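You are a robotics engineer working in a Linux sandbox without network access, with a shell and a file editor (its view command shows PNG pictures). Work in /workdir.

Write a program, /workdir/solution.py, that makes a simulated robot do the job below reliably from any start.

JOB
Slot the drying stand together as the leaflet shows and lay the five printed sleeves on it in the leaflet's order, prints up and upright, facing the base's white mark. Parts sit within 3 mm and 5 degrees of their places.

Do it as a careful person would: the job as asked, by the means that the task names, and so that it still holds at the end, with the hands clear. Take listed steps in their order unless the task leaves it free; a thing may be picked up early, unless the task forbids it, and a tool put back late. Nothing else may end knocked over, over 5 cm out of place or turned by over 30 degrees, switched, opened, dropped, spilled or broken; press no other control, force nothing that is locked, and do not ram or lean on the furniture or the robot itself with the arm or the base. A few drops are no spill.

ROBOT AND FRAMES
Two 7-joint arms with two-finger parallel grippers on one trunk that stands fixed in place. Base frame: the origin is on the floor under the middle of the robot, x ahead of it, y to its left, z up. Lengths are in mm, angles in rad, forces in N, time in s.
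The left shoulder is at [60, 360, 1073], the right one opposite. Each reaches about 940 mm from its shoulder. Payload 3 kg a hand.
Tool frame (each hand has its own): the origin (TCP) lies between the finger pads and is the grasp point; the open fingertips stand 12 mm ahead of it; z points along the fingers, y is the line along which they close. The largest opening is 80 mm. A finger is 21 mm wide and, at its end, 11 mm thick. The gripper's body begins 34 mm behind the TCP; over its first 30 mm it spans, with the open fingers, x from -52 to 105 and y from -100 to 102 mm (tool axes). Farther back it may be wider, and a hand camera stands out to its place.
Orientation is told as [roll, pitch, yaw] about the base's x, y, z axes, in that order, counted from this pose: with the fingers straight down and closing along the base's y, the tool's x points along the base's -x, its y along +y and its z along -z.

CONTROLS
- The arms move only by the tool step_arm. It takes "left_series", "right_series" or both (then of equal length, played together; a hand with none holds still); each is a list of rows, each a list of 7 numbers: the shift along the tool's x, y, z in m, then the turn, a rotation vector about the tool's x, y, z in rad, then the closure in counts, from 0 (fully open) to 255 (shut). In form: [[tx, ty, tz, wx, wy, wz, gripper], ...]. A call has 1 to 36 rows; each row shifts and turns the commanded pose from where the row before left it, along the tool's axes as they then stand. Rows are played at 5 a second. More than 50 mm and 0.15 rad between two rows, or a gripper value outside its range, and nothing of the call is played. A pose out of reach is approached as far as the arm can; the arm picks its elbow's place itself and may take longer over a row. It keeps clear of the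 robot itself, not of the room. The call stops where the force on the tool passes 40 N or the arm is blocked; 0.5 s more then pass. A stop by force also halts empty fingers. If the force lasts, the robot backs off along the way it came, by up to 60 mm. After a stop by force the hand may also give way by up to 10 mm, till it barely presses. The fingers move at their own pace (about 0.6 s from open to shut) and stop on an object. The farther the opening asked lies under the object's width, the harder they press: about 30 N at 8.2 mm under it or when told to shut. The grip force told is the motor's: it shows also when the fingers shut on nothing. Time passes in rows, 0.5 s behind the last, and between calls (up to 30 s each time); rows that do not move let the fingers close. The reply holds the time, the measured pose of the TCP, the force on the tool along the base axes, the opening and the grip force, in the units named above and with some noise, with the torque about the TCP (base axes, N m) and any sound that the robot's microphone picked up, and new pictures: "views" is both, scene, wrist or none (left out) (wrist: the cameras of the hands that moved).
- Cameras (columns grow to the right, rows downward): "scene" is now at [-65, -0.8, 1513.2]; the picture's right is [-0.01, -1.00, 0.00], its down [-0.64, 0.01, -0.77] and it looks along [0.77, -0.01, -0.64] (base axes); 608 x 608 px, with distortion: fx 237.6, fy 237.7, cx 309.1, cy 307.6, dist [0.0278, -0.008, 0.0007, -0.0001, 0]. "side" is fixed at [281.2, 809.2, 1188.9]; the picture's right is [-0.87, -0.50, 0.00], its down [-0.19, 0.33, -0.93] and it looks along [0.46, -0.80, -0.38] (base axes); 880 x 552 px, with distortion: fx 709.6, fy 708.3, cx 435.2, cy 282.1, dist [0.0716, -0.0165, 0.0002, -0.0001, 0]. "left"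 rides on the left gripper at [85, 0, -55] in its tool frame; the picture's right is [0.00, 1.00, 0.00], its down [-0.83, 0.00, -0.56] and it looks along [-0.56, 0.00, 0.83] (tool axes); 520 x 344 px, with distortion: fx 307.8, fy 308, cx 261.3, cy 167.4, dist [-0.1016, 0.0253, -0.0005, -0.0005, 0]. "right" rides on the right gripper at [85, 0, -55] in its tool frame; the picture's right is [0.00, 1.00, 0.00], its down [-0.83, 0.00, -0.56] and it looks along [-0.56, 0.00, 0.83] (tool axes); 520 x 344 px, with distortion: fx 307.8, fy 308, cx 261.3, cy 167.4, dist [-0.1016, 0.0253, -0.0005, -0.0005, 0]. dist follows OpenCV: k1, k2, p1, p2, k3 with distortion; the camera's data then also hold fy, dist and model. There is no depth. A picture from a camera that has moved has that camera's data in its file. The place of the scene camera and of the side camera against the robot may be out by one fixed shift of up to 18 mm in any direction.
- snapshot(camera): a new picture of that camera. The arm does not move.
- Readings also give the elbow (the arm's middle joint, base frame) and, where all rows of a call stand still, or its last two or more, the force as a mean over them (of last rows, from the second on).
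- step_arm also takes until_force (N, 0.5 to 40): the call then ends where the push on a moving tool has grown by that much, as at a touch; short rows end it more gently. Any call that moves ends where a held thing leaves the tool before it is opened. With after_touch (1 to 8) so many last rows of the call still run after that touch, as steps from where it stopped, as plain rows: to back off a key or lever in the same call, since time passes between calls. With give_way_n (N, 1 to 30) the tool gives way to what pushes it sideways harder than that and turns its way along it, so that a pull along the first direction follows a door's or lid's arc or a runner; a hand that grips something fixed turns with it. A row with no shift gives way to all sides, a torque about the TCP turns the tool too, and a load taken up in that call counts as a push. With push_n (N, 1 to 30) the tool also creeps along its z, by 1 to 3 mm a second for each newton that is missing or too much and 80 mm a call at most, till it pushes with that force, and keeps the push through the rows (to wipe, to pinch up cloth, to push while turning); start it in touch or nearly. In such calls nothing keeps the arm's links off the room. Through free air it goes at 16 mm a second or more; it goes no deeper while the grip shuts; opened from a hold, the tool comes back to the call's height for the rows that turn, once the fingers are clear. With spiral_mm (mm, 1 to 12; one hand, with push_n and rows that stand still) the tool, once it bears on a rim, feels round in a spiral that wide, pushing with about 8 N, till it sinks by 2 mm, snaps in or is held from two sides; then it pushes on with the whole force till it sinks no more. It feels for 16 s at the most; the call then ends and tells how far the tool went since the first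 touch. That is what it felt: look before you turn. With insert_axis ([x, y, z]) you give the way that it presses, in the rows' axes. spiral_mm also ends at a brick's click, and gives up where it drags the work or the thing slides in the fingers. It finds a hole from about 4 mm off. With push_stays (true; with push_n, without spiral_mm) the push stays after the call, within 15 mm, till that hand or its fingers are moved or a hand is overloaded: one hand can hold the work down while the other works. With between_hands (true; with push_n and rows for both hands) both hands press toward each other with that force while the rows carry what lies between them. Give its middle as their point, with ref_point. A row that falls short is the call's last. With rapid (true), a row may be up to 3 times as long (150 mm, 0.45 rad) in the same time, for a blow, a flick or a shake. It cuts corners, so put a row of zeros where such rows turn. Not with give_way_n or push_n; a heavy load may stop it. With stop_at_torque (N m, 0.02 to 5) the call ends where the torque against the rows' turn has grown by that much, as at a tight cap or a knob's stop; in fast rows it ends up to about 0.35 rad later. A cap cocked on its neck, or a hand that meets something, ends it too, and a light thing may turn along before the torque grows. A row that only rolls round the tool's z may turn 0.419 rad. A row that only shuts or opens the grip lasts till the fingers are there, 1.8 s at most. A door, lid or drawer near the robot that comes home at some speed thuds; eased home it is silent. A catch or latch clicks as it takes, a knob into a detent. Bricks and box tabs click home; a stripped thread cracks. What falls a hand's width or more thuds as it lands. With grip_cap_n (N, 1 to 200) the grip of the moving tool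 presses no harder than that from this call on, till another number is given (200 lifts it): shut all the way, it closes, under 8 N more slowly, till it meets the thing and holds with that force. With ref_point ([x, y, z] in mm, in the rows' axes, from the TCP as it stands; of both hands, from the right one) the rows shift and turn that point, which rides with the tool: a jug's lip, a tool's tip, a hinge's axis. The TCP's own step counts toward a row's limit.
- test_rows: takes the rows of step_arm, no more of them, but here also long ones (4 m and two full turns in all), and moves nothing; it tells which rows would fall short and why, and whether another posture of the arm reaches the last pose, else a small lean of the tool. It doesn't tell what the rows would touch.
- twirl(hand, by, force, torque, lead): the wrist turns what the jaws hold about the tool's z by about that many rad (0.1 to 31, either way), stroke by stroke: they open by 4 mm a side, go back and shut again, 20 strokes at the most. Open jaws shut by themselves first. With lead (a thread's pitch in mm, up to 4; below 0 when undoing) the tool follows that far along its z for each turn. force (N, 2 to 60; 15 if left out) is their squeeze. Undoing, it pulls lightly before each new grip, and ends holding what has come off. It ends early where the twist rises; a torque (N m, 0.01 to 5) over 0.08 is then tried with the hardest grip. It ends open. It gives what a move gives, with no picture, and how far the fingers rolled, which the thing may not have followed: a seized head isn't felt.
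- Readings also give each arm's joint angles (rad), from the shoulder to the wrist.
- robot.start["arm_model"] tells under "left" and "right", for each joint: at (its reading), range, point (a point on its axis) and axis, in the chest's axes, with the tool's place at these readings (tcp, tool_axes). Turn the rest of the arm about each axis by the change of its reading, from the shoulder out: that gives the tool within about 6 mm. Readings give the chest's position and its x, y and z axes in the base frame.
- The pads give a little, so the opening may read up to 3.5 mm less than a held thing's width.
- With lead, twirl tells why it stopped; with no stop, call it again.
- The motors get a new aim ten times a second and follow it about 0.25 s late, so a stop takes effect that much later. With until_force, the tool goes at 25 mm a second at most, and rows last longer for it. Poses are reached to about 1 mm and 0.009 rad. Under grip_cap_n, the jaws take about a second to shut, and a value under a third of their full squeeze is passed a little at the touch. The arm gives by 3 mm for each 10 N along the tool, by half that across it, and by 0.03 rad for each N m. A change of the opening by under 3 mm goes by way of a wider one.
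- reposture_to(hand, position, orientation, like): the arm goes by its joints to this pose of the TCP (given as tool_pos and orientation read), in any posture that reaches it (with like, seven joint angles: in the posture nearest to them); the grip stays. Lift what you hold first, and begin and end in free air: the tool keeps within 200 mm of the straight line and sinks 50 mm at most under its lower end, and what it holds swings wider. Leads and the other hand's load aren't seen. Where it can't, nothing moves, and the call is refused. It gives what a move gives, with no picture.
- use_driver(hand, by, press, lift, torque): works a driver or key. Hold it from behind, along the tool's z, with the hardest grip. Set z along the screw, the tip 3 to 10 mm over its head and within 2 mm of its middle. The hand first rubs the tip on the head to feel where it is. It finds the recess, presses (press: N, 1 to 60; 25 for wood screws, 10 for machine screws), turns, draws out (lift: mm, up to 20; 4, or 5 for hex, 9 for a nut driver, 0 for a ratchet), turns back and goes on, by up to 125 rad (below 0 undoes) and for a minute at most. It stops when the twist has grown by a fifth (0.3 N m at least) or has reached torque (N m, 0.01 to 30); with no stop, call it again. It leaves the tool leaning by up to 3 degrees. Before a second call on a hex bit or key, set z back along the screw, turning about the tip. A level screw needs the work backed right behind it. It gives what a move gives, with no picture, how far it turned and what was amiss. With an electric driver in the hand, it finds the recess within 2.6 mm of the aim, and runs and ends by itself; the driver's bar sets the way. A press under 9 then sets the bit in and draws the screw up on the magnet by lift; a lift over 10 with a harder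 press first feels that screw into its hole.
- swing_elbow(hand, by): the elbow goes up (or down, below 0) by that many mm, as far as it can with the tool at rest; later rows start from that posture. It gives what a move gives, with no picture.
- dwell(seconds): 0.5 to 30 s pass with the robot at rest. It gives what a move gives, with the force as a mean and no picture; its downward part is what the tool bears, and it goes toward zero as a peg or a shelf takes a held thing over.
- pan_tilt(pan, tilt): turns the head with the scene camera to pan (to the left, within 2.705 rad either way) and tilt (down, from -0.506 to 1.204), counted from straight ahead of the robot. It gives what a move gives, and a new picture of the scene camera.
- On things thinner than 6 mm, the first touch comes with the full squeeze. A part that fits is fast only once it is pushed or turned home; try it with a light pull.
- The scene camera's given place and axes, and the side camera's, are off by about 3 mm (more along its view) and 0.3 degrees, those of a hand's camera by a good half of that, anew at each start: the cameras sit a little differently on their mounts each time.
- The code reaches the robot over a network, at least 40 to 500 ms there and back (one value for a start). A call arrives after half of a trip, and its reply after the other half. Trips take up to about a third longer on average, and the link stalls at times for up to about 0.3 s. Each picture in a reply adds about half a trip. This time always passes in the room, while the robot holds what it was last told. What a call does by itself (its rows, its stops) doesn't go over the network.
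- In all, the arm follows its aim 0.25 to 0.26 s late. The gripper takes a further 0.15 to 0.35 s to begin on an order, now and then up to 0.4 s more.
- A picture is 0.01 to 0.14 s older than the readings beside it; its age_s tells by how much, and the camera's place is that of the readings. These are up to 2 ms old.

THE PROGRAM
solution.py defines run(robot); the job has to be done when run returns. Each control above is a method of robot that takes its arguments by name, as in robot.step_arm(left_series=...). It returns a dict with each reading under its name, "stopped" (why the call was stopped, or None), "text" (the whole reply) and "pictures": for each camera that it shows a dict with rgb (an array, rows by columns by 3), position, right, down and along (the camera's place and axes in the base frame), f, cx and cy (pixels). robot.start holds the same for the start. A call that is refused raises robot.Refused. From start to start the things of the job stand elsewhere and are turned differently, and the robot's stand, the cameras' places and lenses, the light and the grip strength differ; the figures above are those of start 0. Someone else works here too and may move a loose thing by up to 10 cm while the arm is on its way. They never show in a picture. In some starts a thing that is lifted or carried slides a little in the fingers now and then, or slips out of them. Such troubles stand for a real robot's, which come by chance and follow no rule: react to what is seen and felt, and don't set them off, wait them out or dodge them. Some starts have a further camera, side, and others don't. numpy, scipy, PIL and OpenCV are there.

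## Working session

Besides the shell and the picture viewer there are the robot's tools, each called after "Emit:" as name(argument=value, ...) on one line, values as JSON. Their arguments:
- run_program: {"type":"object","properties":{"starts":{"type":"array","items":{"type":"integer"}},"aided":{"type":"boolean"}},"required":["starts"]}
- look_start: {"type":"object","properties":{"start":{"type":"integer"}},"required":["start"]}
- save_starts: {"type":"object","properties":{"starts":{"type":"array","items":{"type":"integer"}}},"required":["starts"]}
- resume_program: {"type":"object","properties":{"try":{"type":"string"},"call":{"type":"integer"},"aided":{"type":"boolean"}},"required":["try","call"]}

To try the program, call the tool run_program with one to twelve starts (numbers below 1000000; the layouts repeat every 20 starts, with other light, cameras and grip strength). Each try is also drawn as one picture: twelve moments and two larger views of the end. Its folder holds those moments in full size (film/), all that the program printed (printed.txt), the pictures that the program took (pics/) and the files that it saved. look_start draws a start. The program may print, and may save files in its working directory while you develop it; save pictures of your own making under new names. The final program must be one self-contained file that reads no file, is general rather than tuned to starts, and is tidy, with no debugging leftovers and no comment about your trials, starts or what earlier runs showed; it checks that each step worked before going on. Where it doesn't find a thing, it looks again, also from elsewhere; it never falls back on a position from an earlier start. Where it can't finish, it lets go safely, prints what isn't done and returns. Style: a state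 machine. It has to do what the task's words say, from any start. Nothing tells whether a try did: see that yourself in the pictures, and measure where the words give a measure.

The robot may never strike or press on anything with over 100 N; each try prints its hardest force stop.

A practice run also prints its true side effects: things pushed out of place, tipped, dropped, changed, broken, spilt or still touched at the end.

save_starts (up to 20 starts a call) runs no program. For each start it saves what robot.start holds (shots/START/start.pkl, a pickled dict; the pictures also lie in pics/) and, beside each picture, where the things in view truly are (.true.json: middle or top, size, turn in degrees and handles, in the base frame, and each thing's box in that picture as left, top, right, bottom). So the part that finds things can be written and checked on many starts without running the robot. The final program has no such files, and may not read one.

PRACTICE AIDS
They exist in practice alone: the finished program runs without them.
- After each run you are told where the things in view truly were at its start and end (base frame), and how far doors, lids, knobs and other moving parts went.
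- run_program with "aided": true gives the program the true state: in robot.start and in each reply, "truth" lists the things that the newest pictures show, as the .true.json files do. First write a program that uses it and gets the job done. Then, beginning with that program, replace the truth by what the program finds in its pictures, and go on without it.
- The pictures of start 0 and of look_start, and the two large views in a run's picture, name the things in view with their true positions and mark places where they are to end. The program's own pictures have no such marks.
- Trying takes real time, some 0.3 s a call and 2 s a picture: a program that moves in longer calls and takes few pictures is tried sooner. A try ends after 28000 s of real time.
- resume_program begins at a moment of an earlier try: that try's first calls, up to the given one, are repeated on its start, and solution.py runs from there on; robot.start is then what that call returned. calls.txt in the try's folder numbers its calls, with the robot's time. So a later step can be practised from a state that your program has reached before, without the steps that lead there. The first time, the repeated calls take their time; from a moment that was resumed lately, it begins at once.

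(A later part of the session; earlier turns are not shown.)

```bash
cd /workdir && cat src/e_hand.py
```

```text
# ---------------------------------------------------------------------------- arms

FINGERS_DOWN = turn("y", np.pi)
CAMERA = shift(85, 0, -55) @ turn("y", -0.598) @ turn("z", np.pi / 2)
UPPER_ARM, FOREARM, WRIST_OFFSET, HAND_LENGTH = 326.6, 392.7, 88.0, 207.0
STRETCH = 708.0
HAND_BALLS = np.array([(0, -32, -12, 28), (0, 32, -12, 28), (0, -68, -69, 48), (0, 0, -69, 48), (0, 68, -69, 48),
                       (88, 0, -65, 32), (60, 0, -100, 32), (-40, 0, -57, 28),
                       (0, 0, -135, 55), (0, 0, -200, 58), (0, 0, -265, 55)], float)


class Setback(Exception):
    """A step has not worked."""


def raised(place, by):
    return shift(z=by) @ place


def vantage(target, azimuth, elevation, distance):
    """The tool pose whose camera looks at a point from that way and that far."""
    camera = shift(*target) @ turn("z", azimuth) @ turn("y", np.pi / 2 + elevation) @ turn("z", np.pi / 2)
    return camera @ shift(z=-distance) @ inverse(CAMERA)


def ball_gap(first, second):
    spans = np.linalg.norm(first[:, None, :3] - second[None, :, :3], axis=2)
    return (spans - first[:, None, 3] - second[None, :, 3]).min()


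class Linkage:
    """An arm's joints."""

    def __init__(self, model, chest):
        self.joints = list(zip(model["at"], np.array(model["point"]) + chest, np.array(model["axis"])))
        self.tool = pose(np.transpose(model["tool_axes"]), np.add(model["tcp"], chest))
        self.limits = np.transpose(model["range"])

    def chain(self, angles):
        """The tool's pose at these joint angles, and each joint's axis and place."""
        link, axes, points = np.eye(4), [], []
        for angle, (at, point, axis) in zip(angles, self.joints):
            axes.append(link[:3, :3] @ axis)
            points.append(apply(link, point))
            link = link @ shift(*point) @ from_twist(np.r_[0, 0, 0, (angle - at) * axis]) @ shift(*-point)
        return link @ self.tool, np.array(axes), np.array(points)

    def follow(self, angles, goal, free=np.ones(7), rounds=3):
        """The angles at a nearby pose, and the elbow's place.  The arm turns its free joints as little as it can."""
        for _ in range(rounds):
            tool, axes, points = self.chain(angles)
            rates = np.vstack([np.cross(axes, tool[:3, 3] - points).T, axes.T]) * free
            step = np.linalg.pinv(rates) @ np.r_[goal[:3, 3] - tool[:3, 3], to_twist(goal @ inverse(tool))[3:]]
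            angles = angles + step / max(np.abs(step).max() / 0.4, 1)
        return angles, points[3]

    def margin(self, angles, goal):
        """How far the joints are from their limits; below zero also if they do not bring the tool to the goal."""
        arrives = np.dot(apart(self.chain(angles)[0], goal), [1, 100]) < 2
        return np.min([angles - self.limits[0], self.limits[1] - angles]) if arrives else -1.0


class Hand:
    """One arm with its gripper and camera.  Both hands share one dict of the newest readings."""

    def __init__(self, robot, name, readings):
        self.robot, self.name, self.readings = robot, name, readings
        self.linkage = Linkage(readings["arm_model"][name], readings["chest position"])
        self.side = 1 if name == "left" else -1
        self.shoulder = np.array(readings["chest position"]) + [60, 360 * self.side, 0]
        self.mount, self.aim, self.width = Mount(), self.tool, self.opening
        self.home = shift(320, 380 * self.side, 1080) @ FINGERS_DOWN
        self.load = self.hold = None
        self.span = 0.0

    @property
    def tool(self):
        lean = Rotation.from_euler("xyz", self.readings[self.name + "_orientation"]).as_matrix()
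        return pose(lean, self.readings[self.name + "_tool_pos"]) @ FINGERS_DOWN

    @property
    def opening(self):
        return self.readings[self.name + "_opening"]

    @property
    def angles(self):
        return np.array(self.readings[self.name + "_joint angles"])

    @property
    def holding(self):
        return self.load is not None and self.width + 2.5 < self.opening < self.span + 3.5

    def bearing(self, point):
        return np.arctan2(point[1] - self.shoulder[1], point[0] - self.shoulder[0])

    def wrist(self, tool):
        flange = apply(tool, [0, 0, -HAND_LENGTH])
        back = self.shoulder - flange
        return flange + WRIST_OFFSET * unit(back - (back @ tool[:3, 2]) * tool[:3, 2])

    def attitude(self, tool):
        """The tool's heading, counted the way that the last joint can turn, and its lean."""
        rotation = Rotation.from_matrix((tool @ FINGERS_DOWN)[:3, :3])
        spin = 2 * np.arctan2(*rotation.as_quat()[2:])
        middle = self.bearing(self.wrist(tool)) - self.side * np.pi / 4
        return middle + wrap(spin - middle), (Rotation.from_euler("z", -spin) * rotation).as_rotvec()

    def slack(self, tool):
        """How far within its reach the arm is at a pose, in mm."""
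        wrist = self.wrist(tool)
        span = np.linalg.norm(wrist - self.shoulder)
        spin = self.attitude(tool)[0] - self.bearing(wrist) + self.side * np.pi / 4
        return min(STRETCH - span, span - 222, wrist[0] - 150, 200 * (2.7 - abs(spin)))

    def elbow(self, wrist):
        """The highest place of the elbow."""
        span = min(np.linalg.norm(wrist - self.shoulder), UPPER_ARM + FOREARM - 1)
        way = unit(wrist - self.shoulder)
        along = (span ** 2 + UPPER_ARM ** 2 - FOREARM ** 2) / (2 * span)
        return self.shoulder + along * way + np.sqrt(max(UPPER_ARM ** 2 - along ** 2, 0)) * unit(UP - way[2] * way)

    def posture(self, tool, twist=0.0):
        """The joint angles and the elbow's place at a pose, for a twist of the upper arm; with none it is highest."""
        bearing, spin = self.side * self.bearing(self.wrist(tool)), self.side * self.attitude(tool)[0]
        guess = np.array([-bearing - twist, 0.3, twist, 2.0, 0.0, 1.3, spin - bearing])
        return self.linkage.follow(guess, tool, np.array([1, 1, 0, 1, 1, 1, 1]), rounds=10)

    def reaches(self, tool):
        """Whether the arm can take a pose with its elbow up."""
        return self.slack(tool) > 0 and self.linkage.margin(self.posture(tool)[0], tool) > 0.08

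    def balls(self, tool):
        """Balls that wrap the hand and the forearm at a pose."""
        wrist = self.wrist(tool)
        forearm = np.c_[np.linspace(wrist, self.elbow(wrist), 5), np.full(5, 72)]
        return np.vstack([np.c_[apply(tool, HAND_BALLS[:, :3]), HAND_BALLS[:, 3]], forearm])

    def path(self, stations, stride=40.0, swing=0.13):
        """Poses that lead from the last order through the stations."""
        poses = [self.aim]
        for goal in stations:
            start = poses[-1]
            first, last = (np.r_[tool[:3, 3], np.hstack(self.attitude(tool))] for tool in (start, goal))
            change = last - first
            count = max(np.linalg.norm(change[:3]) / stride, (abs(change[3]) + np.linalg.norm(change[4:])) / swing, 1)
            for point in np.linspace(first, last, int(np.ceil(count)) + 1)[1:]:
                poses.append(shift(*point[:3]) @ turn("z", point[3]) @ from_twist(np.r_[0, 0, 0, point[4:]])
                             @ FINGERS_DOWN)
        return poses

    def rows(self, poses):
        closure = int(np.clip(round((80 - self.width) * 255 / 80), 0, 255))
        steps = [to_twist(inverse(a) @ b) / [1000, 1000, 1000, 1, 1, 1] for a, b in zip(poses, poses[1:])]
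        return [[*map(float, step), closure] for step in steps]

    def can_follow(self, stations):
        rows = self.rows(self.path(stations, 300.0, 0.8))
        return "every row is in reach" in self.robot.test_rows(**{self.name + "_series": rows[:36]})["text"]

    def play(self, poses, views="none", **options):
        """Runs through the poses and tells why the arm stopped short, if it did."""
        rows = self.rows(poses)
        for first in range(0, len(rows), 36):
            reply = self.robot.step_arm(**{self.name + "_series": rows[first:first + 36]}, views=views, **options)
            self.readings.update(reply)
            if reply["stopped"]:
                break
        debug.played(self, poses, options, reply)  # dbg
        # The arm's own idea of its aim drifts over long moves; after short ones the readings count for less.
        trust = 1.0 if reply["stopped"] or "push_n" in options else min(apart(poses[0], poses[-1])[0] / 60, 1.0)
        self.aim = poses[-1]
        self.trust_readings(trust)
        if self.load is not None:
            self.load.pose = self.tool @ self.hold
        return reply["stopped"]

    def trust_readings(self, share):
        self.aim = self.aim @ from_twist(share * to_twist(inverse(self.aim) @ self.tool))

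    def move(self, *stations, stride=40.0):
        stopped = self.play(self.path(stations, stride))
        if not stopped and 12 < apart(self.tool, stations[-1])[0] < 70:
            # An arm that is nearly stretched falls behind its rows.
            stopped = self.play(self.path(stations[-1:], 8))
        if self.load is not None and not self.holding:
            raise Setback(f"the {self.load.name} has left the fingers")
        if stopped or apart(self.tool, stations[-1])[0] > 12:
            raise Setback(f"the {self.name} arm has not arrived: {stopped}")

    def elbow_room(self, tool, angles, elbow):
        """How much farther the elbow may stray: outward, where the room is unknown, or aside from its highest place."""
        wrist = self.wrist(tool)
        if abs(angles[2]) > 1.5 or self.linkage.margin(angles, tool) < 0.05:
            return -1000.0
        outward = max(395, self.side * wrist[1]) - self.side * elbow[1]
        return min(outward, 130 - np.linalg.norm(elbow - self.elbow(wrist)))

    def better_posture(self, tool, angles, elbow):
        """Joint angles that are worth changing to at a pose, or None."""
        room = self.elbow_room(tool, angles, elbow)
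        if room >= 0:
            return None
        postures = [self.posture(tool, twist) for twist in (0, -0.15, 0.15, -0.3, 0.3)]
        best = max(postures, key=lambda posture: min(self.elbow_room(tool, *posture), 40))
        return best[0] if self.elbow_room(tool, *best) > room + 25 else None

    def fly(self, stations):
        """A long move through free air.  The elbow drifts as the hand turns, and is put back before it strays."""
        poses, angles, leg = self.path(stations, 40.0, 0.12), self.angles, []
        for last, tool in zip(poses, poses[1:]):
            angles, elbow = self.linkage.follow(angles, tool)
            leg.append(tool)
            strays = abs(unit(tool[:3, 3] - last[:3, 3])[2]) < 0.95 and self.better_posture(tool, angles, elbow) is not None
            if strays or len(leg) == 15 or tool is poses[-1]:
                self.move(*leg, stride=45)
                if strays:
                    self.right_elbow()
                angles, leg = self.angles, []

    def right_elbow(self):
        """Takes a better posture where the hand is, if there is one."""
        elbow = np.array(self.readings[self.name + "_elbow"])
        with contextlib.suppress(self.robot.Refused):
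            if self.elbow(self.wrist(self.tool))[2] - elbow[2] > 50:
                self.readings.update(self.robot.swing_elbow(hand=self.name, by=300))
                debug.say("  swung", elbow, self.readings[self.name + "_elbow"], self.angles, self.readings["text"][:100])  # dbg
            angles = self.better_posture(self.tool, *self.linkage.follow(self.angles, self.tool))
            if angles is not None:
                self.readings.update(self.robot.reposture_to(
                    hand=self.name, position=self.readings[self.name + "_tool_pos"],
                    orientation=self.readings[self.name + "_orientation"], like=angles.tolist()))
                debug.say("  swing", elbow, self.readings[self.name + "_elbow"], self.angles, (angles - self.angles).round(2), self.readings["t"])  # dbg
        self.trust_readings(1.0)

    def settle(self, goal, within):
        """Goes to a pose and corrects what the readings show to be left over."""
        for _ in range(5):
            self.move(goal, stride=15)
            distance, angle = apart(self.tool, goal)
            if distance < within and angle < within / 130:
                break
            self.trust_readings(0.6)

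    def feel(self, goal, force, stride=3.0):
        """Creeps toward a pose till it is there or meets something; tells whether it met something."""
        return bool(self.play(self.path([goal], stride, 0.03), until_force=force))

    def jaws(self, width):
        self.width = width
        self.play([self.aim] * 4)

    def close_in(self, body, grip):
        """Brings the open fingers down on both sides of a body; tells whether they get there."""
        tool = body.pose @ grip.tool
        if self.feel(tool @ shift(z=-grip.overlap - 4), 5, stride=5):
            return False
        self.settle(tool @ shift(z=-grip.overlap - 4), within=1.0)
        if self.feel(tool, 5) and apply(inverse(self.tool), tool[:3, 3])[2] > grip.overlap - 2:
            return False
        aside = apply(inverse(self.tool), tool[:3, 3])[1]
        if abs(aside) > 1.2:
            self.trust_readings(1.0)
            self.move(self.aim @ shift(y=aside))
        return True

    def grasp(self, body, grip):
        """Shuts the fingers on a body, which centres it between them."""
        self.jaws(max(grip.span - (5.0 if body.shape is SLEEVE else 9.0), 0))
        x, _, z = apply(inverse(self.tool) @ body.pose, grip.held[:3, 3])
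        self.load, self.hold, self.span = body, shift(x, 0, z) @ inverse(grip.held), grip.span
        body.pose = self.tool @ self.hold

    def release(self, width):
        self.load = None
        self.jaws(width)

    def let_go(self):
        """Opens the fingers a little and draws them back from whatever they are at."""
        self.release(min(max(self.width, self.opening + 6), 80))
        if apart(self.tool, self.home)[0] > 20:
            self.play(self.path([self.aim @ shift(z=-35)], 10))

    def look(self, other):
        self.play([self.aim] * 2, views="wrist")
        blockers = gripper(self.tool, self.opening)[:2] + gripper(other.tool, other.opening)
        return View(self.readings["pictures"][self.name], self.mount, blockers)
```

```bash
cd /workdir && cat src/f_bench.py
```

```text
# ---------------------------------------------------------------------------- finding things

SLATS = {"bearer": BEARER, "rail": RAIL, "guard": GUARD}
HUES = {"red": 357, "orange": 28, "green": 128, "blue": 215, "purple": 282}
BENCH_MIDDLE = shift(600, 0, 767)
RACK_LEVEL, BOARD_LEVEL, TRAVEL_LEVEL = -19.2, -9.0, 160.0
ALL_ROUND = np.radians(np.arange(-180, 180, 1.5))

# How far a body may be off along and about its own axes when it is fitted.
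SLIDING = np.array([10, 10, 0.3, 0, 0, 0.1])
RESTING = np.array([5, 5, 2, 0.05, 0.02, 0.05])
FALLEN = np.array([8, 8, 8, 0.3, 0.08, 0.08])

# Ways to look at a point: azimuth from the arm's own bearing, elevation in degrees, distance.
CALIBRATION_LOOKS = ((0.55, 73, 330), (0.55, 42, 260), (-0.25, 56, 210), (-1.0, 78, 300), (-1.0, 45, 280), (1.25, 70, 230))
SEARCH_LOOKS = ((0.0, 62, 330), (-0.9, 62, 340), (0.9, 62, 340), (0.0, 80, 380), (0.0, 45, 330), (-0.5, 45, 360),
                (0.5, 45, 360), (-1.4, 75, 330), (1.4, 75, 330))


def ink_names(colours):
    """For colours relative to white: the number of the nearest ink in HUES, and how strong the colour is."""
    hue, saturation, _ = np.moveaxis(cv2.cvtColor(colours.reshape(-1, 1, 3).astype(np.float32), cv2.COLOR_RGB2HSV), 2, 0)
    miss = np.abs(wrap(np.radians(hue - list(HUES.values()))))
    return miss.argmin(axis=1).reshape(colours.shape[:-1]), saturation.reshape(colours.shape[:-1])


def colours_on(views, body, points, others=()):
    points = apply(body.pose, points)
    seen = [sample(view.rgb, view.project(points))[view.clear(points, others)] for view in views]
    return np.vstack(seen) + 1


def ink_of(views, body, others=()):
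    """The colour of a sleeve's print, or None if there is none to be seen."""
    rim = colours_on(views, body, [(x, y, 3) for x in (-116, -105, -98, 114, 119) for y in (-14, 0, 14)], others)
    field = colours_on(views, body, [(x, y, 3) for x in range(-85, 101, 5) for y in (-15, 15)], others)
    if len(rim) < 3 or len(field) < 10:
        return None
    inks, strength = ink_names(field / np.median(rim, axis=0))
    votes = np.bincount(inks[strength > 0.25], minlength=len(HUES))
    return list(HUES)[votes.argmax()] if votes.max() > 0.5 * len(field) else None


def other_ink(views, part, others):
    """Whether a part is a sleeve that shows another colour than the one it is taken for."""
    return part.shape is SLEEVE and ink_of(views, part, others) not in (None, part.name)


def order_on(view, leaflet):
    """The sleeves from back to front as the leaflet's view from above shows them, or None."""
    across, down = np.meshgrid(np.arange(-75, 76), np.arange(70, -56, -1))
    page = sample(view.rgb, view.project(apply(leaflet.pose, np.dstack([across + PANEL[0], down + PANEL[1], 0 * down]))))
    inks, strength = ink_names((page + 1) / np.percentile(page + 1, 85, axis=(0, 1)))
    bars = np.array([cv2.blur(np.float32((inks == k) & (strength > 0.3) & (page.max(axis=2) > 0.3 * page.max())), (45, 5))
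                     for k in range(len(HUES))])
    stack = np.array([bars[:, 13 * row:len(page) - 13 * (4 - row)] for row in range(5)])
    weakest = stack.max(axis=1).min(axis=0)
    row, column = np.unravel_index(weakest.argmax(), weakest.shape)
    order = [list(HUES)[k] for k in stack[:, :, row, column].argmax(axis=1)]
    debug.page(page, weakest.max(), order)  # dbg
    return order if weakest.max() > 0.35 and len(set(order)) == len(HUES) else None


def best_fit(views, body, starts, play, others=(), reaches=(4, 3, 2, 2)):
    """The body as fitted from the best of these poses, and how well the pictures bear it out."""
    finds, shares = [body.at(start) for start in starts], []
    for find in finds:
        fit(views, {find: play}, others, reaches=reaches)
        share, points = agreement(views, find, others)
        shares.append(share * points / (points + 10))
    debug.say("  best_fit", body.name, len(finds), [(debug.ps(finds[i].pose), round(shares[i], 2)) for i in np.argsort(shares)[::-1][:3]])  # dbg
    return (finds[np.argmax(shares)], max(shares)) if finds else (body, 0.0)


def locate(views, body, frame, reach, angles, cell, play, others=(), count=4):
    return best_fit(views, body, [place for _, place in search(views, body, frame, reach, angles, cell, count)], play, others)


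def gone(views, body, others):
    """Whether the views would show a body and don't."""
    share, points = agreement(views, body, others)
    return points > 60 and share < 0.5


class Bench:
    """The two hands and what is known about the things in front of them."""

    def __init__(self, robot):
        self.robot, readings = robot, dict(robot.start)
        self.hands = [Hand(robot, name, readings) for name in ("left", "right")]
        self.base, self.leaflet = Body("base", BASE, BENCH_MIDDLE), None
        self.loose, self.fixed = [], []
        self.lost = []        # parts whose poses are not known any more, each with a spot where it may be
        self.bumps = []       # where the fingertips have met something unknown
        self.shoves = []      # from where and which way parts have been shoved
        self.head = Mount()
        self.setbacks = 0     # since the last part went into its place; they vary the next attempt

    @property
    def things(self):
        return [self.base] + self.fixed + self.loose + [self.leaflet] * (self.leaflet is not None)

    @property
    def table(self):
        return self.base.pose[2, 3] - BASE_HEIGHT

    def besides(self, body):
        return [thing for thing in self.things if thing is not body]

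    def other(self, hand):
        return self.hands[1 - self.hands.index(hand)]

    def nearest_first(self, point):
        return sorted(self.hands, key=lambda hand: np.linalg.norm(hand.shoulder - point))

    def level(self, point, above_base):
        return shift(point[0], point[1], self.base.pose[2, 3] + above_base)

    def move_stand(self, place):
        change = place @ np.linalg.inv(self.base.pose)
        for body in [self.base] + self.fixed:
            body.pose = change @ body.pose

    # Getting about.

    def route(self, hand, goal):
        """Stations that lead over everything; a part is carried no higher than it has to be."""
        floor = self.base.pose[2, 3] + TRAVEL_LEVEL
        if hand.load is not None:
            tops = [thing.points[:, 2].max() for thing in self.besides(hand.load) if thing is not self.leaflet]
            hangs = [tool[2, 3] - body.points[:, 2].min() for tool in (hand.aim, goal)
                     for body in gripper(tool, hand.opening) + [hand.load.at(tool @ hand.hold)]]
            floor = max(tops + [self.table + 64]) + max(hangs) + 28
        return [raised(tool, floor - tool[2, 3]) for tool in (hand.aim, goal) if tool[2, 3] < floor - 1] + [goal]

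    def crowded(self, hand, stations):
        """Whether the other arm stands in the way."""
        other = self.other(hand)
        balls = other.balls(other.tool)
        return min(ball_gap(hand.balls(tool), balls) for tool in hand.path(stations, 40.0, 0.25)) < 20

    def roomy(self, hand, tool, subject):
        """Whether a pose is in reach and clear of the leaflet and the parked arm.

        The room beside the bench is unknown, so the hand also stays within the robot's width or near its subject.
        """
        balls, other = hand.balls(tool), self.other(hand)
        return (ball_gap(balls, other.balls(other.home)) > 10
                and np.max(hand.side * balls[:, 1] + balls[:, 3]) < max(500, hand.side * subject[1] + 260)
                and (self.leaflet is None or np.all(self.leaflet.distance(balls[:, :3]) > balls[:, 3] + 30))
                and hand.reaches(tool))

    def park(self, hand):
        if hand.load is None and apart(hand.tool, hand.home)[0] > 20:
            hand.fly(self.route(hand, hand.home))

    def travel(self, hand, goal):
        """Goes to a pose with the other arm out of the way."""
        self.park(self.other(hand))
        hand.fly(self.route(hand, goal))

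    # Looking.

    def look(self, hand):
        return hand.look(self.other(hand))

    def tour(self, hand, target, looks):
        """Yields a view of a point from each of these ways that the hand can take up."""
        hand.width = 80
        for azimuth, elevation, distance in looks:
            tool = vantage(target, hand.bearing(target) + hand.side * azimuth, np.radians(elevation), distance)
            if self.roomy(hand, tool, target):
                self.park(self.other(hand))
                if hand.can_follow(self.route(hand, tool)):
                    self.travel(hand, tool)
                    yield self.look(hand)

    def views_of(self, spot, count):
        looks = np.roll(SEARCH_LOOKS, -2 * max(self.setbacks - 1, 0), axis=0)
        tours = (self.tour(hand, spot, looks) for hand in self.nearest_first(spot))
        views = list(itertools.islice(itertools.chain.from_iterable(tours), count))
        if len(views) < 2:
            raise Setback("the hands cannot get a view of the place")
        return views

    def overview(self, pan, tilt):
        for hand in self.hands:
            self.park(hand)
        return View(self.robot.pan_tilt(pan=pan, tilt=tilt)["pictures"]["scene"], self.head)

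    def spot_base(self, view):
        base, share = locate([view], self.base.at(BENCH_MIDDLE), BENCH_MIDDLE, 500, ALL_ROUND, 4, SLIDING, count=2)
        if share > 0.6:
            self.move_stand(base.pose)
        return share > 0.6

    def spot_leaflet(self, view):
        frame = self.level(self.base.pose[:3, 3] + [300, 0, 0], -BASE_HEIGHT)
        start = frame @ turn("z", -np.pi / 2) @ turn("x", LEAFLET_LEAN) @ shift(y=LEAFLET.high[1])
        leaflet, share = locate([view], Body("leaflet", LEAFLET, start), frame, 300, np.radians(np.arange(-40, 41, 2)),
                                4, [20, 2, 20, 0.005, 0.05, 0.03], count=10)
        if share > 0.6:
            self.leaflet = leaflet
        debug.show("survey", [view], [self.base, leaflet])  # dbg
        return share > 0.6

    def calibrate(self):
        """Finds the errors of the hands' cameras, and with them the base's exact pose, from views of the base."""
        views = []
        for hand in self.hands:
            offsets = []
            for view in self.tour(hand, self.base.pose[:3, 3], CALIBRATION_LOOKS):
                nominal = hand.tool @ CAMERA
                twist = Rotation.from_matrix(view.told[:3, :3] @ nominal[:3, :3].T).as_rotvec()
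                offsets.append(np.r_[view.told[:3, 3] - nominal[:3, 3], twist])
                views.append(view)
            if len(offsets) < 3:
                return False
            hand.mount.bias = from_twist(np.mean(offsets, axis=0))
        self.base.pose = search(views, self.base, self.base.pose, 130, ALL_ROUND, 3, 1)[0][1]
        fit(views, {self.base: [10, 10, 10, 0, 0, 0.1]}, mounts=[hand.mount for hand in self.hands],
            reaches=(10, 8, 6, 4, 3, 2, 2, 2))
        debug.say("calibrated", len(views), debug.ps(self.base.pose), [to_twist(h.mount.seat) for h in self.hands], [round(agreement([view], self.base)[0], 2) for view in views])  # dbg
        debug.dump("calibrate", views)  # dbg
        return min(agreement([view], self.base)[0] for view in views) > 0.6

    def read_leaflet(self):
        panel = apply(self.leaflet.pose, [*PANEL[:2], 0])
        for hand in self.nearest_first(panel):
            facing = hand.side * wrap(heading(self.leaflet.pose) + np.pi / 2 - hand.bearing(panel))
            for view in self.tour(hand, panel, [(facing, 35, 270), (facing, 30, 350), (0, 40, 300), (0, 30, 430)]):
                order = order_on(view, self.leaflet)
                if order:
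                    return order
        return None

    def follow_stand(self, views):
        """Brings the poses of the base and the parts on it up to date; tells whether the views show them."""
        frame = [self.base] + [part for part in self.fixed if part.name in SLATS]
        others = [thing for thing in self.things if thing not in frame]
        known = Body("stand", Cluster(frame), self.base.pose)
        stand, share = best_fit(views, known, [known.pose], [1, 1, 0, 0, 0, 0.008], others, reaches=(3, 2, 2))
        if share < 0.55:
            stand, share = locate(views, known, known.pose, 130, np.radians(np.arange(-45, 45, 1.0)), 2, SLIDING, others, 2)
        debug.say("stand", debug.ps(stand.pose), round(share, 2))  # dbg
        if share > 0.5:
            self.move_stand(stand.pose)
        return share > 0.5

    def refit(self, views, part, play):
        """Brings the pose of a part that may have been nudged up to date; tells whether the views show it."""
        nudges = [(0, 0), (0, -2.5), (0, 2.5), (0, -5), (0, 5), (-5, 0), (5, 0)]
        found, share = best_fit(views, part, [part.pose @ shift(*nudge) for nudge in nudges], play, self.besides(part))
        debug.say("refit", part.name, debug.tw(inverse(part.pose) @ found.pose), round(share, 2))  # dbg
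        shown = share > max(0.7 - 0.04 * self.setbacks, 0.5) and not other_ink(views, found, self.besides(part))
        if shown:
            part.pose = found.pose
        return shown

    def measure_hold(self, hand, views):
        """Finds how a part really sits in the fingers, from the other hand's view and the hand's own."""
        part, tool, others = hand.load, hand.tool, self.besides(hand.load)
        views, axes = [views[0], views[1].close_up()], np.abs(hand.hold[:3, :3]).T
        play = np.r_[axes @ [3, 0.3, 3], axes @ [0.01 if hand.span == SLAT_THICKNESS else 0.08, 0.05, 0.003]]
        starts = [tool @ shift(z=slide) @ turn("y", pitch) @ hand.hold for slide in (0, 4, 8) for pitch in (0, -0.07, 0.07)]
        pads = tool @ turn("x", np.pi / 2)
        starts += [place for _, place in search(views[:1], part, pads, 30, np.radians(np.arange(-30, 30.1, 0.5)), 1, 2)]
        found, share = best_fit(views, part, starts, play, others)
        found, share = best_fit(views, part, [found.pose @ shift(x) for x in (0, -4, 4, -9, 9)], play, others)
        debug.say("held", part.name, "moved", debug.tw(inverse(part.pose) @ found.pose), round(share, 2), [np.round(agreement([v], found, others), 2).tolist() for v in views])  # dbg
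        debug.truth("held", found)  # dbg
        if share > 0.5:
            part.pose, hand.hold = found.pose, inverse(tool) @ found.pose
        return share > 0.5

    # Parts that wait in their rack or on their board.

    def resting(self, name, point):
        if name in SLATS:
            return Body(name, SLATS[name], self.level(point, RACK_LEVEL))
        return Body(name, SLEEVE, self.level(point, BOARD_LEVEL))

    def hints(self, name, view):
        """Places where the head's picture shows something like that part, the likeliest first."""
        part = self.resting("guard" if name in SLATS else name, self.base.pose[:3, 3])
        finds = [part.at(place) for _, place in search([view], part, part.pose, 620, ALL_ROUND, 3, 24)]
        finds = [find for find in finds if self.base.distance(find.middle - [0, 0, 40]) > 5
                 and find.middle[0] > self.base.middle[0] - 220]
        if name in HUES:
            finds.sort(key=lambda find: {name: 0, None: 2}.get(ink_of([view], find), 1))
        spots = []
        for find in finds:
            if all(np.linalg.norm(find.middle - spot) > 150 for spot in spots):
                spots.append(find.middle)
        debug.say("hints", name, np.round(spots).tolist())  # dbg
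        return spots[:3]

    def take_stock(self, views, name, spot):
        """Notes the parts of that family which the views show at rest near a spot, and returns the new ones."""
        debug.dump("stock", views, spot=spot)  # dbg
        finds, taken = [], []
        for kind in SLATS if name in SLATS else [name]:
            part = self.resting(kind, spot)
            angles = np.radians(np.arange(0, 180 if kind in ("bearer", "guard") else 360, 1.0))
            finds += [(score, part.at(place)) for score, place in search(views, part, part.pose, 240, angles, 2, 14)]
        finds = [find for score, find in sorted(finds, key=lambda entry: -entry[0]) if score > 0.25]
        for _ in range(3):
            fresh = []
            for find in finds:
                if gap([find], self.things + taken + fresh) > 3:
                    fresh.append(find)
            finds, others = [find for find in finds if find not in fresh], self.things + taken + fresh
            for find in fresh:
                fit(views, {find: RESTING}, others)
                find.name = ink_of(views, find, self.things) if name in HUES else find.name
            debug.say("inspect", [(f.name, debug.ps(f.pose), np.round(agreement(views, f, others), 2).tolist()) for f in fresh])  # dbg
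            taken += [find for find in fresh if find.name and np.all(np.greater(agreement(views, find, others), (0.6, 60)))]
        debug.show("inspect", views, taken)  # dbg
        self.loose = [part for part in self.loose if part.name in SLATS or part.name not in [find.name for find in taken]] + taken
        return taken

    # Parts that have fallen or been moved, and may lie any way up.

    def lose(self, part, *spots):
        self.loose = [other for other in self.loose if other is not part]
        self.lost = [(part, spot) for spot in spots or [part.middle]] + self.lost

    def lose_gone(self, views):
        """Gives up the poses of the loose parts that the views no longer show, and returns those parts."""
        moved = [part for part in self.loose if gone(views, part, self.things) or other_ink(views, part, self.things)]
        debug.say("gone", [part.name for part in moved])  # dbg
        for part in moved:
            self.lose(part)
        return moved

    def inspect(self, name, spot):
        views = self.views_of(spot, 3)
        self.lose_gone(views)
        return self.take_stock(views, name, spot)

    def seek(self, part, spot):
        """Looks for a lost part near a spot, and for what has moved with it; returns it if it is there."""
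        views = self.views_of(self.level(spot, 10)[:3, 3], 4)
        self.follow_stand(views)
        debug.dump("seek", views, part=part, spot=spot)  # dbg
        found = self.pick_out(views, part, spot)
        moved = self.lose_gone(views)
        if moved:
            families = {other.shape is SLEEVE: other.name for other in moved}
            taken = [find for name in families.values() for find in self.take_stock(views, name, spot)]
            found = found or next((find for find in taken if find.name == part.name), None) or self.pick_out(views, part, spot)
        if found:
            self.lost = [entry for entry in self.lost if entry[0] is not part]
        return found

    def pick_out(self, views, part, spot):
        def near(points):
            return (np.linalg.norm(points[..., :2] - spot[:2], axis=-1) < 300) & (np.abs(points[..., 2] - self.table - 70) < 68)

        def possible(body):
            core, parts = 0.6 * body.points + 0.4 * body.middle, self.fixed + self.loose
            return (np.mean(self.base.distance(core) < -3) < 0.05
                    and all(np.mean(thing.distance(core) < 1) < 0.15 for thing in parts + [self.leaflet])
                    and (body.points[:, 2].min() < self.table + 28 or gap([body], [self.base] + parts) < 8)
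                    and (part.name in SLATS or ink_of(views, body, self.things) == part.name)
                    and agreement(views, body, self.things)[1] > 75 * len(views))

        sketches, finds = [Strokes(view, self.things) for view in views], []
        for edge in straight_edges(sketches, near, 30):
            poses = poses_on_edge(part.shape, edge)
            poses = poses[(poses[:, 2, 2] > -0.6) & (np.abs(poses[:, 2, 0]) < 0.6)]
            poses = poses[(poses[:, 2, :3] @ part.shape.points[::9].T + poses[:, 2, 3:]).min(axis=1) > self.table - 6]
            scores = stroke_scores(sketches, part.shape, poses)
            finds += [(scores[index], part.at(poses[index])) for index in np.argsort(-scores)[:6]]
            debug.edge(edge, scores, poses)  # dbg
        starts = [part.pose]
        for _, find in sorted(finds, key=lambda find: -find[0]):
            if len(starts) < 12 and all(np.dot(apart(find.pose, start), [1, 50]) > 8 for start in starts) and possible(find):
                starts.append(find.pose)
        found, share = best_fit(views, part, starts, FALLEN, self.things, reaches=(6, 5, 4, 3, 3, 2, 2))
        debug.say("sought", found.name, debug.ps(found.pose), round(share, 2), round(agreement(views, found, self.things)[1]))  # dbg
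        debug.truth("sought", found)  # dbg
        debug.show("seek", views, [found], self.things)  # dbg
        if share < 0.6 or not possible(found):
            return None
        self.loose.append(found)
        for neighbour in self.loose[:-1]:
            if gap([neighbour], [found]) < 30:
                self.refit(views, neighbour, RESTING)
        return found
```

```bash
cd /workdir && cat src/g_plan.py
```

```text
# ---------------------------------------------------------------------------- planning

# A grip: the tool's pose in the part's frame before and after the fingers shut, the part's width between them,
# their opening on the way in, and how far they reach over the part.
Grip = namedtuple("Grip", "cost tool held span width overlap")
# A plan: the goal is the part's pose in the base's frame.  With no place, the part is held out for the other hand.
Plan = namedtuple("Plan", "hand grip place goal")
# A shove: shut fingers at the tool pose move the part by a way, pressing on top of it or pushing from behind.
Shove = namedtuple("Shove", "hand part tool way on_top")
HALF_TURN = turn("z", np.pi)
LAYING_TILT = np.radians(8)
HOVER = 30.0


class Place:
    """Where a part belongs: its possible poses in the base's frame, and how far it sinks in on its way there."""

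    def __init__(self, name, poses, depth):
        self.name, self.poses, self.depth = name, poses, depth
        self.shape, self.part = SLATS.get(name, SLEEVE), None

    def nearest_pose(self, base, part):
        return min((base.pose @ goal for goal in self.poses), key=lambda goal: apart(goal, part.pose)[1])

    def miss(self, base, part):
        """How far a part is off this place, along and about its own axes."""
        middle = shift(*part.shape.middle)
        return to_twist(inverse(self.nearest_pose(base, part) @ middle) @ part.pose @ middle)

    def takes(self, base, part):
        miss = self.miss(base, part)
        return part.name == self.name and np.linalg.norm(miss[:3]) < 2.2 and np.linalg.norm(miss[3:]) < 0.07


def slat_places():
    steps = (("bearer", [shift(0, y, -TAB_DEPTH) for y in SLOTS], TAB_DEPTH),
             ("rail", [shift(x, 0, 8) @ turn("z", np.pi / 2) for x in (-70, 70)], 28.0),
             ("guard", [shift(x, 0, 8) @ turn("z", np.pi / 2) for x in (-133, 133)], 28.0))
    return [Place(name, [spot] if name == "rail" else [spot, spot @ HALF_TURN], depth)
            for name, spots, depth in steps for spot in spots]


def sleeve_places(order):
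    return [Place(name, [shift(0, valley, 8 + VALLEY_HEIGHT) @ turn("x", SLOPE) @ shift(y=SLEEVE.high[1])], 22.0)
            for name, valley in zip(order, VALLEYS)]


def let_go_pose(goal, shape):
    """Where a part is let go.  A sleeve is held a little flatter than its slope, which keeps the palm off the stand."""
    if shape is not SLEEVE:
        return goal
    edge = shift(y=SLEEVE.high[1])
    return goal @ shift(y=0.7) @ edge @ turn("x", -LAYING_TILT) @ inverse(edge)


def grip_sites(shape, face):
    """Yields where the fingers can take a shape, from above or from a face: a frame on its surface, the width and
    height of what comes between them, and the depths that the TCP may go to."""
    if shape is SLEEVE:
        for x in (0, 16, -15, 31, -30, 46, -45):
            yield shift(x, 0, 3), 44.0, 3.0, (-1.5, -4, -7.5)
    elif face:
        for x in (72, -78, 126, -126, 22, -28) if shape is RAIL else (48, -48, 80, -80, 115, -115):
            bottom, top = shape.section(x, 16)
            frame = shift(x, face * SLAT_THICKNESS / 2, (bottom + top) / 2) @ turn("x", -face * np.pi / 2)
            yield frame, top - bottom, SLAT_THICKNESS, (0, -4.5, -7)
    else:
        for x in VALLEYS[:-1] - 17 if shape is RAIL else range(-75, 76, 15):
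            yield shift(x, 0, shape.section(x, 16)[1]), SLAT_THICKNESS, 24.0, (10, 7, 4, 0)


@functools.lru_cache(None)
def rolled_grips(shape, face, roll):
    """The grips on a shape with the hand rolled about its length by so many degrees."""
    found, sine, cosine = [], np.sin(np.radians(abs(roll))), np.cos(np.radians(roll))
    for site, span, height, depths in grip_sites(shape, face):
        rights_it = span < height
        for depth, tilt, flip in itertools.product(depths, range(-35, 36, 7), (0, np.pi)):
            overlap = 12 + depth - (0 if rights_it else span / 2 * sine)
            stance = turn("y", np.radians(tilt)) @ turn("z", flip) @ FINGERS_DOWN
            tool = site @ shift(z=-depth) @ turn("x", np.radians(roll)) @ stance
            # A sleeve is best taken with a ring of its print under the hand's camera.
            off_centre = abs(site[0, 3] - (16 if shape is SLEEVE and tool[0, 0] > 0 else 0))
            if overlap > 3 and (rights_it or max(abs(roll), abs(tilt) - 5) <= 16):
                found.append(Grip(0.4 * off_centre + abs(tilt) + (1.5 if rights_it else 3) * abs(roll) - 2 * depth, tool,
                                  site @ shift(z=-depth) @ stance if rights_it else tool, span,
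                                  span * cosine + height * sine + (6 if rights_it else 9), overlap))
    return found


def grips(part, edgewise=False, askew=True):
    """The ways to take a part from above: a slat by its faces or edgewise, a sleeve by its long edges."""
    face = np.sign(part.pose[2, 1]) * edgewise
    upright = np.degrees(np.arctan2(*(part.pose @ turn("x", -face * np.pi / 2))[2, 1:3] * [-1, 1]))
    rolls = np.unique(4 * np.round(np.clip([0, -8, 8, upright / 2, upright], -24, 24) / 4)) if askew else [0]
    return [grip for roll in rolls for grip in rolled_grips(part.shape, face, roll)
            if part.pose[2, :3] @ grip.tool[:3, 2] < -0.45]


def fits_in(bench, hand, tool, width, part):
    """Whether the hand has room at a pose, where only its fingers may touch the part or the table."""
    solids = gripper(tool, width)
    lowest = [solid.points[:, 2].min() - bench.table for solid in solids]
    return (min(lowest[:2]) > -2 and min(lowest[2:]) > 22 and gap(solids[2:], [part]) > 2
            and gap(solids, bench.besides(part) + bench.bumps) > 1.2 and bench.roomy(hand, tool, tool[:3, 3]))


def takes_hold(bench, hand, part, grip):
    """Whether the hand has room for a grip and the fingers can shut with nothing else between them."""
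    tool, others = part.pose @ grip.tool, bench.besides(part)
    righted = part.at(raised(tool @ inverse(grip.held), 10))
    return (fits_in(bench, hand, tool, grip.width, part) and gap(gripper(tool, grip.span)[:2], others) > 0
            and (np.allclose(grip.tool, grip.held) or gap([righted], others) > -1))


def may_fit(bench, part, choice):
    """A quick test of many grips at once, on a few points of the hand; it rules out most that do not fit."""
    solids = gripper(np.eye(4), 0)
    probes = np.vstack([solid.points[::11] for solid in solids])
    sides = np.concatenate([np.sign(solid.middle[1].round()) * np.ones(len(solid.points[::11])) for solid in solids])
    points = np.array([apply(part.pose @ grip.tool, probes + np.outer(sides, [0, grip.width / 2, 0])) for grip in choice])
    clearance = [points[..., 2] - bench.table + np.where(sides, 2, -22)]
    clearance += [thing.distance(points) for thing in bench.besides(part) if thing.distance(part.middle) < 200]
    return np.min(clearance, axis=(0, 2)) > 0


def lets_go(bench, tool, grip, part):
    """Whether the hand has room to open at a pose."""
    return gap(gripper(tool, grip.span + 9), bench.besides(part)) > 1.2


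def leeway(hand, tool):
    """The arm's slack at a pose and on the way down to it."""
    return min(hand.slack(tool), hand.slack(raised(tool, 110)))


def strain(hand, tools):
    """A cost for poses near the limits of the arm; infinite beyond them."""
    slack = min(leeway(hand, tool) for tool in tools)
    spins = [abs(hand.attitude(tool)[0] + hand.side * np.pi / 4) for tool in tools]
    return 0.3 * max(30 - slack, 0) + sum(spins) if slack > 0 else np.inf


def takings(bench, hand, part, choice, vary, useful=lambda grip: True):
    """Yields the grips with which a hand can get at a part, the best first; vary shuffles that order somewhat."""
    ranked = sorted(((grip.cost + vary * np.random.rand(), grip) for grip in choice), key=lambda entry: entry[0])
    for first in range(0, len(ranked), 60):
        batch = ranked[first:first + 60]
        batch = [(cost + strain(hand, [part.pose @ grip.tool]), grip)
                 for cost, grip in itertools.compress(batch, may_fit(bench, part, [grip for _, grip in batch]))
                 if hand.slack(part.pose @ grip.tool) > 0 and useful(grip)]
        for cost, grip in sorted(batch, key=lambda entry: entry[0]):
            if np.isfinite(cost) and takes_hold(bench, hand, part, grip):
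                yield grip


def deliveries(bench, hand, part, place, giver=(), vary=0):
    """Yields the plans by which a hand takes a part to a place; giver: the solids of a hand that holds it out."""
    def useful(grip):
        return any(hand.slack(rest @ grip.held) > 0 for rest in rests)

    rests = [bench.base.pose @ let_go_pose(goal, part.shape) for goal in place.poses]
    for grip in takings(bench, hand, part, grips(part, askew=not giver), vary, useful):
        solids = gripper(part.pose @ grip.tool, grip.width)
        if gap(solids, giver) > 12 and gap(solids[2:3], giver[2:3]) > 28:
            for cost, index in sorted((strain(hand, [rest @ grip.held]), index) for index, rest in enumerate(rests)):
                tool = rests[index] @ grip.held
                if np.isfinite(cost) and hand.reaches(tool) and lets_go(bench, tool, grip, part):
                    yield Plan(hand, grip, place, place.poses[index])


def passes(bench, hand, part, places, vary=0):
    """Yields the plans by which a hand takes a slat that lies flat and holds it out for the other hand."""
    for grip in itertools.islice(takings(bench, hand, part, grips(part, edgewise=True), vary), 12):
        for lean in (45, 60):
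            frame = bench.level(bench.base.middle, 175) @ turn("x", -hand.side * np.radians(lean))
            turned = max((frame @ turn("z", spin) @ FINGERS_DOWN @ inverse(grip.held) for spin in (0, np.pi)),
                         key=lambda place: place[2, 2])
            offer = pose(turned[:3, :3], frame[:3, 3]) @ shift(*-part.shape.middle)
            giver, before = gripper(offer @ grip.held, grip.width + 8), part.pose
            part.pose = offer
            works = hand.reaches(offer @ grip.held) and any(
                next(deliveries(bench, bench.other(hand), part, place, giver), None) for place in places)
            part.pose = before
            if works:
                yield Plan(hand, grip, None, inverse(bench.base.pose) @ offer)


def routes(bench, part, places, vary):
    """Yields the plans that bring a part to one of these places; each hand leaves the other's best place for last."""
    giver = next((hand for hand in bench.hands if hand.load is part), None)
    hands = [bench.other(giver)] if giver else bench.nearest_first(part.middle)
    solids = gripper(giver.tool, giver.opening + 9) if giver else []
    for hand in hands:
        for place in sorted(places, key=lambda place: -np.linalg.norm(
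                place.nearest_pose(bench.base, part)[:3, 3] - bench.other(hand).shoulder)):
            yield from itertools.islice(deliveries(bench, hand, part, place, solids, vary), 8)
    if part.name in SLATS and not giver:
        for hand in hands:
            yield from itertools.islice(passes(bench, hand, part, places, vary), 8)


def first_in_reach(bench, part, plans):
    """The first of these plans that the arm confirms it can follow."""
    for plan in plans:
        ends = part.pose @ plan.grip.tool, bench.base.pose @ let_go_pose(plan.goal, part.shape) @ plan.grip.held
        stations = [raised(tool, by) for tool in ends for by in (110, 0, 110)]
        if bench.other(plan.hand).load is part:
            bench.park(plan.hand)
            stations = [ends[0] @ shift(z=-140), ends[0]]
        bench.park(bench.other(plan.hand))
        if plan.hand.can_follow(stations):
            debug.say("plan", part.name, plan.hand.name, "pass" if plan.place is None else "", "grip", plan.grip.tool[:3, 3].round(1), plan.grip.tool[:3, :3][:, [0, 2]].T.round(2).tolist(), round(plan.grip.width), "slack", [round(plan.hand.slack(t)) for t in ends])  # dbg
            return plan
    return None


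def plan_watch(bench, hand, tools):
    """Poses from which the other hand sees this one's part well while it works at the given poses, the best first."""
    watcher, options = bench.other(hand), []
    target = raised(tools[0] @ hand.hold, 20) @ shift(*hand.load.shape.middle)
    enough = (0, 0.1, 0.75) if hand.load.shape is SLEEVE else (0, 0.5, 0)
    busy = np.vstack([hand.balls(tool) for tool in tools])
    for azimuth, elevation, distance in itertools.product(np.radians(range(-180, 180, 15)), (32, 42, 55), (260, 310, 380)):
        tool = vantage(target[:3, 3], azimuth, np.radians(elevation), distance)
        if bench.roomy(watcher, tool, target[:3, 3]) and ball_gap(watcher.balls(tool), busy) > 45:
            squareness = np.minimum(np.abs((tool @ CAMERA)[:3, 2] @ tools[0][:3, :3]), enough).sum()
            options.append((distance / 400 - 3 * squareness + apart(tool, watcher.home)[0] / 500, tool))
    return [tool for _, tool in sorted(options, key=lambda option: option[0])]


def shove_spots(part, way):
    """Yields where the fingertips can bear on a part: a cost, the spot, and whether it is on top of the part."""
    frame = shift(*part.middle) @ turn("z", np.arctan2(way[1], way[0]))
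    points = apply(inverse(frame), part.points)
    if part.shape is not SLEEVE:
        for aside, depth in itertools.product((0, -8, 8, -16, 16, points[:, 1].min() - 3, points[:, 1].max() + 3), (18, 7)):
            lane = points[np.abs(points[:, 1] - aside) < 8]
            if len(lane):
                level = max(lane[lane[:, 0] < lane[:, 0].min() + 30, 2].max() - depth, lane[:, 2].min() + 2.5)
                behind = np.min(lane[:, 0] - 0.5 * np.maximum(lane[:, 2] - level, 0)) - 17
                yield abs(aside) - depth, apply(frame, [behind, aside, level]), False
    if abs(part.pose[2, 2 if part.shape is SLEEVE else 1]) > 0.6:
        for x in (0, -50, 50, -100, 100):
            column = apply(part.pose, part.shape.middle + [x, 0, 0]) + np.outer(np.arange(0, 40, 0.5), UP)
            yield 20 + abs(x), column[np.argmax(part.distance(column) > 0)], True


def plan_shove(bench, part, way):
    """How shut fingers best move a part by a horizontal way, or None."""
    options, forward = [], np.arctan2(way[1], way[0])
    for (cost, spot, on_top), hand, lean, spin in itertools.product(
            shove_spots(part, way), bench.hands, (0, 15, 30), np.radians(range(0, 360, 45))):
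        leaning = turn("z", hand.bearing(spot)) @ turn("y", -np.radians(lean)) @ turn("z", -hand.bearing(spot))
        tool = shift(*spot) @ leaning @ turn("z", forward + spin) @ FINGERS_DOWN @ shift(z=-12)
        stroke = way if on_top else way + 8 * unit(way)
        options.append((cost + lean + strain(hand, [tool, shift(*stroke) @ tool]), Shove(hand, part, tool, stroke, on_top)))
    for cost, shove in sorted(options, key=lambda option: option[0]):
        tools = [shift(*shove.way * share) @ shove.tool for share in (0, 0.25, 0.5, 0.75, 1)]
        if np.isfinite(cost) and all(fits_in(bench, shove.hand, raised(tool, 3 * shove.on_top), 0, part) for tool in tools):
            bench.park(bench.other(shove.hand))
            if shove.hand.can_follow([raised(tools[0], 110), tools[0], tools[-1]]):
                return shove
    return None


def handiness(bench, part):
    """How well a part lies within the reach of either arm, up to a comfortable margin."""
    return min(max(leeway(hand, shift(*part.middle) @ FINGERS_DOWN) for hand in bench.hands), 30)


def plan_clearing(bench, part, places, vary):
    """A shove that brings a part to where a hand can take it, or first gets another part out of its way.

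    If no shove is sure to do that, the one is made that gives the part the most room.
    """
    start, along, doubtful = part.pose, unit(part.pose[:3, 0] * [1, 1, 0]), []
    futile = [unit(way) for spot, way in bench.shoves if np.linalg.norm(spot - part.middle) < 10]
    ways = [length * way for way in (along, -along, np.cross(along, UP), -np.cross(along, UP))
            if all(way @ tried < 0.8 for tried in futile) for length in (30, 50, 70, 95)]
    for way in sorted(ways, key=lambda way: np.linalg.norm(way) + 0.3 * way[0] + vary * np.random.rand()):
        swept = [part.at(shift(*way * share + 1.5 * UP) @ start) for share in (0.33, 0.67, 1)]
        struck = [thing for thing in bench.besides(part) if gap(swept, [thing]) < min(gap([part], [thing]), 0) - 0.8]
        toward_edge = swept[-1].middle[0] < min(part.middle[0] - 10, bench.base.middle[0] - 100)
        if (toward_edge or handiness(bench, swept[-1]) < handiness(bench, part) - 5
                or any(thing not in bench.loose or thing.shape is not SLEEVE for thing in struck)):
            continue
        # The part is tried out at its new place, with what lies in its way moved along.
        for body in [part] + struck:
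            body.pose = shift(*way) @ body.pose
        works = next(routes(bench, part, places, 0), None)
        for body in [part] + struck:
            body.pose = shift(*-way) @ body.pose
        foremost = max([part] + struck, key=lambda body: body.middle @ way)
        shove = works and plan_shove(bench, foremost, way)
        if shove:
            return shove
        if not works:
            doubtful.append((gap(swept[-1:], bench.besides(part)) + handiness(bench, swept[-1]), foremost, way))
    doubtful.sort(key=lambda option: -(option[0] // 10))
    return next(filter(None, (plan_shove(bench, body, way) for _, body, way in doubtful)), None)


def needed_draw(bench, part, places, slack):
    """How far the stand has to come toward the robot for a part to reach one of these places with some slack."""
    hand = bench.nearest_first(part.middle)[0]
    options = [(bench.base.pose @ let_go_pose(goal, part.shape) @ grip.held, grip) for grip in grips(part, askew=False)
               if leeway(hand, part.pose @ grip.tool) > 0 for place in places for goal in place.poses]
    tools = [tool for tool, grip in sorted(options, key=lambda option: -leeway(hand, option[0]))[:60]
             if takes_hold(bench, hand, part, grip) and lets_go(bench, tool, grip, part)]
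    return next((draw for draw in range(0, 120, 4) if any(leeway(hand, shift(-draw) @ tool) > slack for tool in tools)), 0)


def plan_draw(bench, way):
    """The hand, the seated slat and the grip by which the stand is pulled along a way without turning, or None."""
    options = []
    for hand, part in itertools.product(bench.hands, [part for part in bench.fixed if part.name in SLATS]):
        for grip in itertools.islice(takings(bench, hand, part, grips(part, askew=False), 0), 4):
            tool = part.pose @ grip.tool
            lever = abs(np.cross(unit(way), tool[:3, 3] - bench.base.middle)[2])
            options.append((lever + grip.cost + strain(hand, [tool, shift(*way) @ tool]), hand, part, grip))
    cost, *best = min(options, key=lambda option: option[0], default=[np.inf])
    return best if np.isfinite(cost) else None
```

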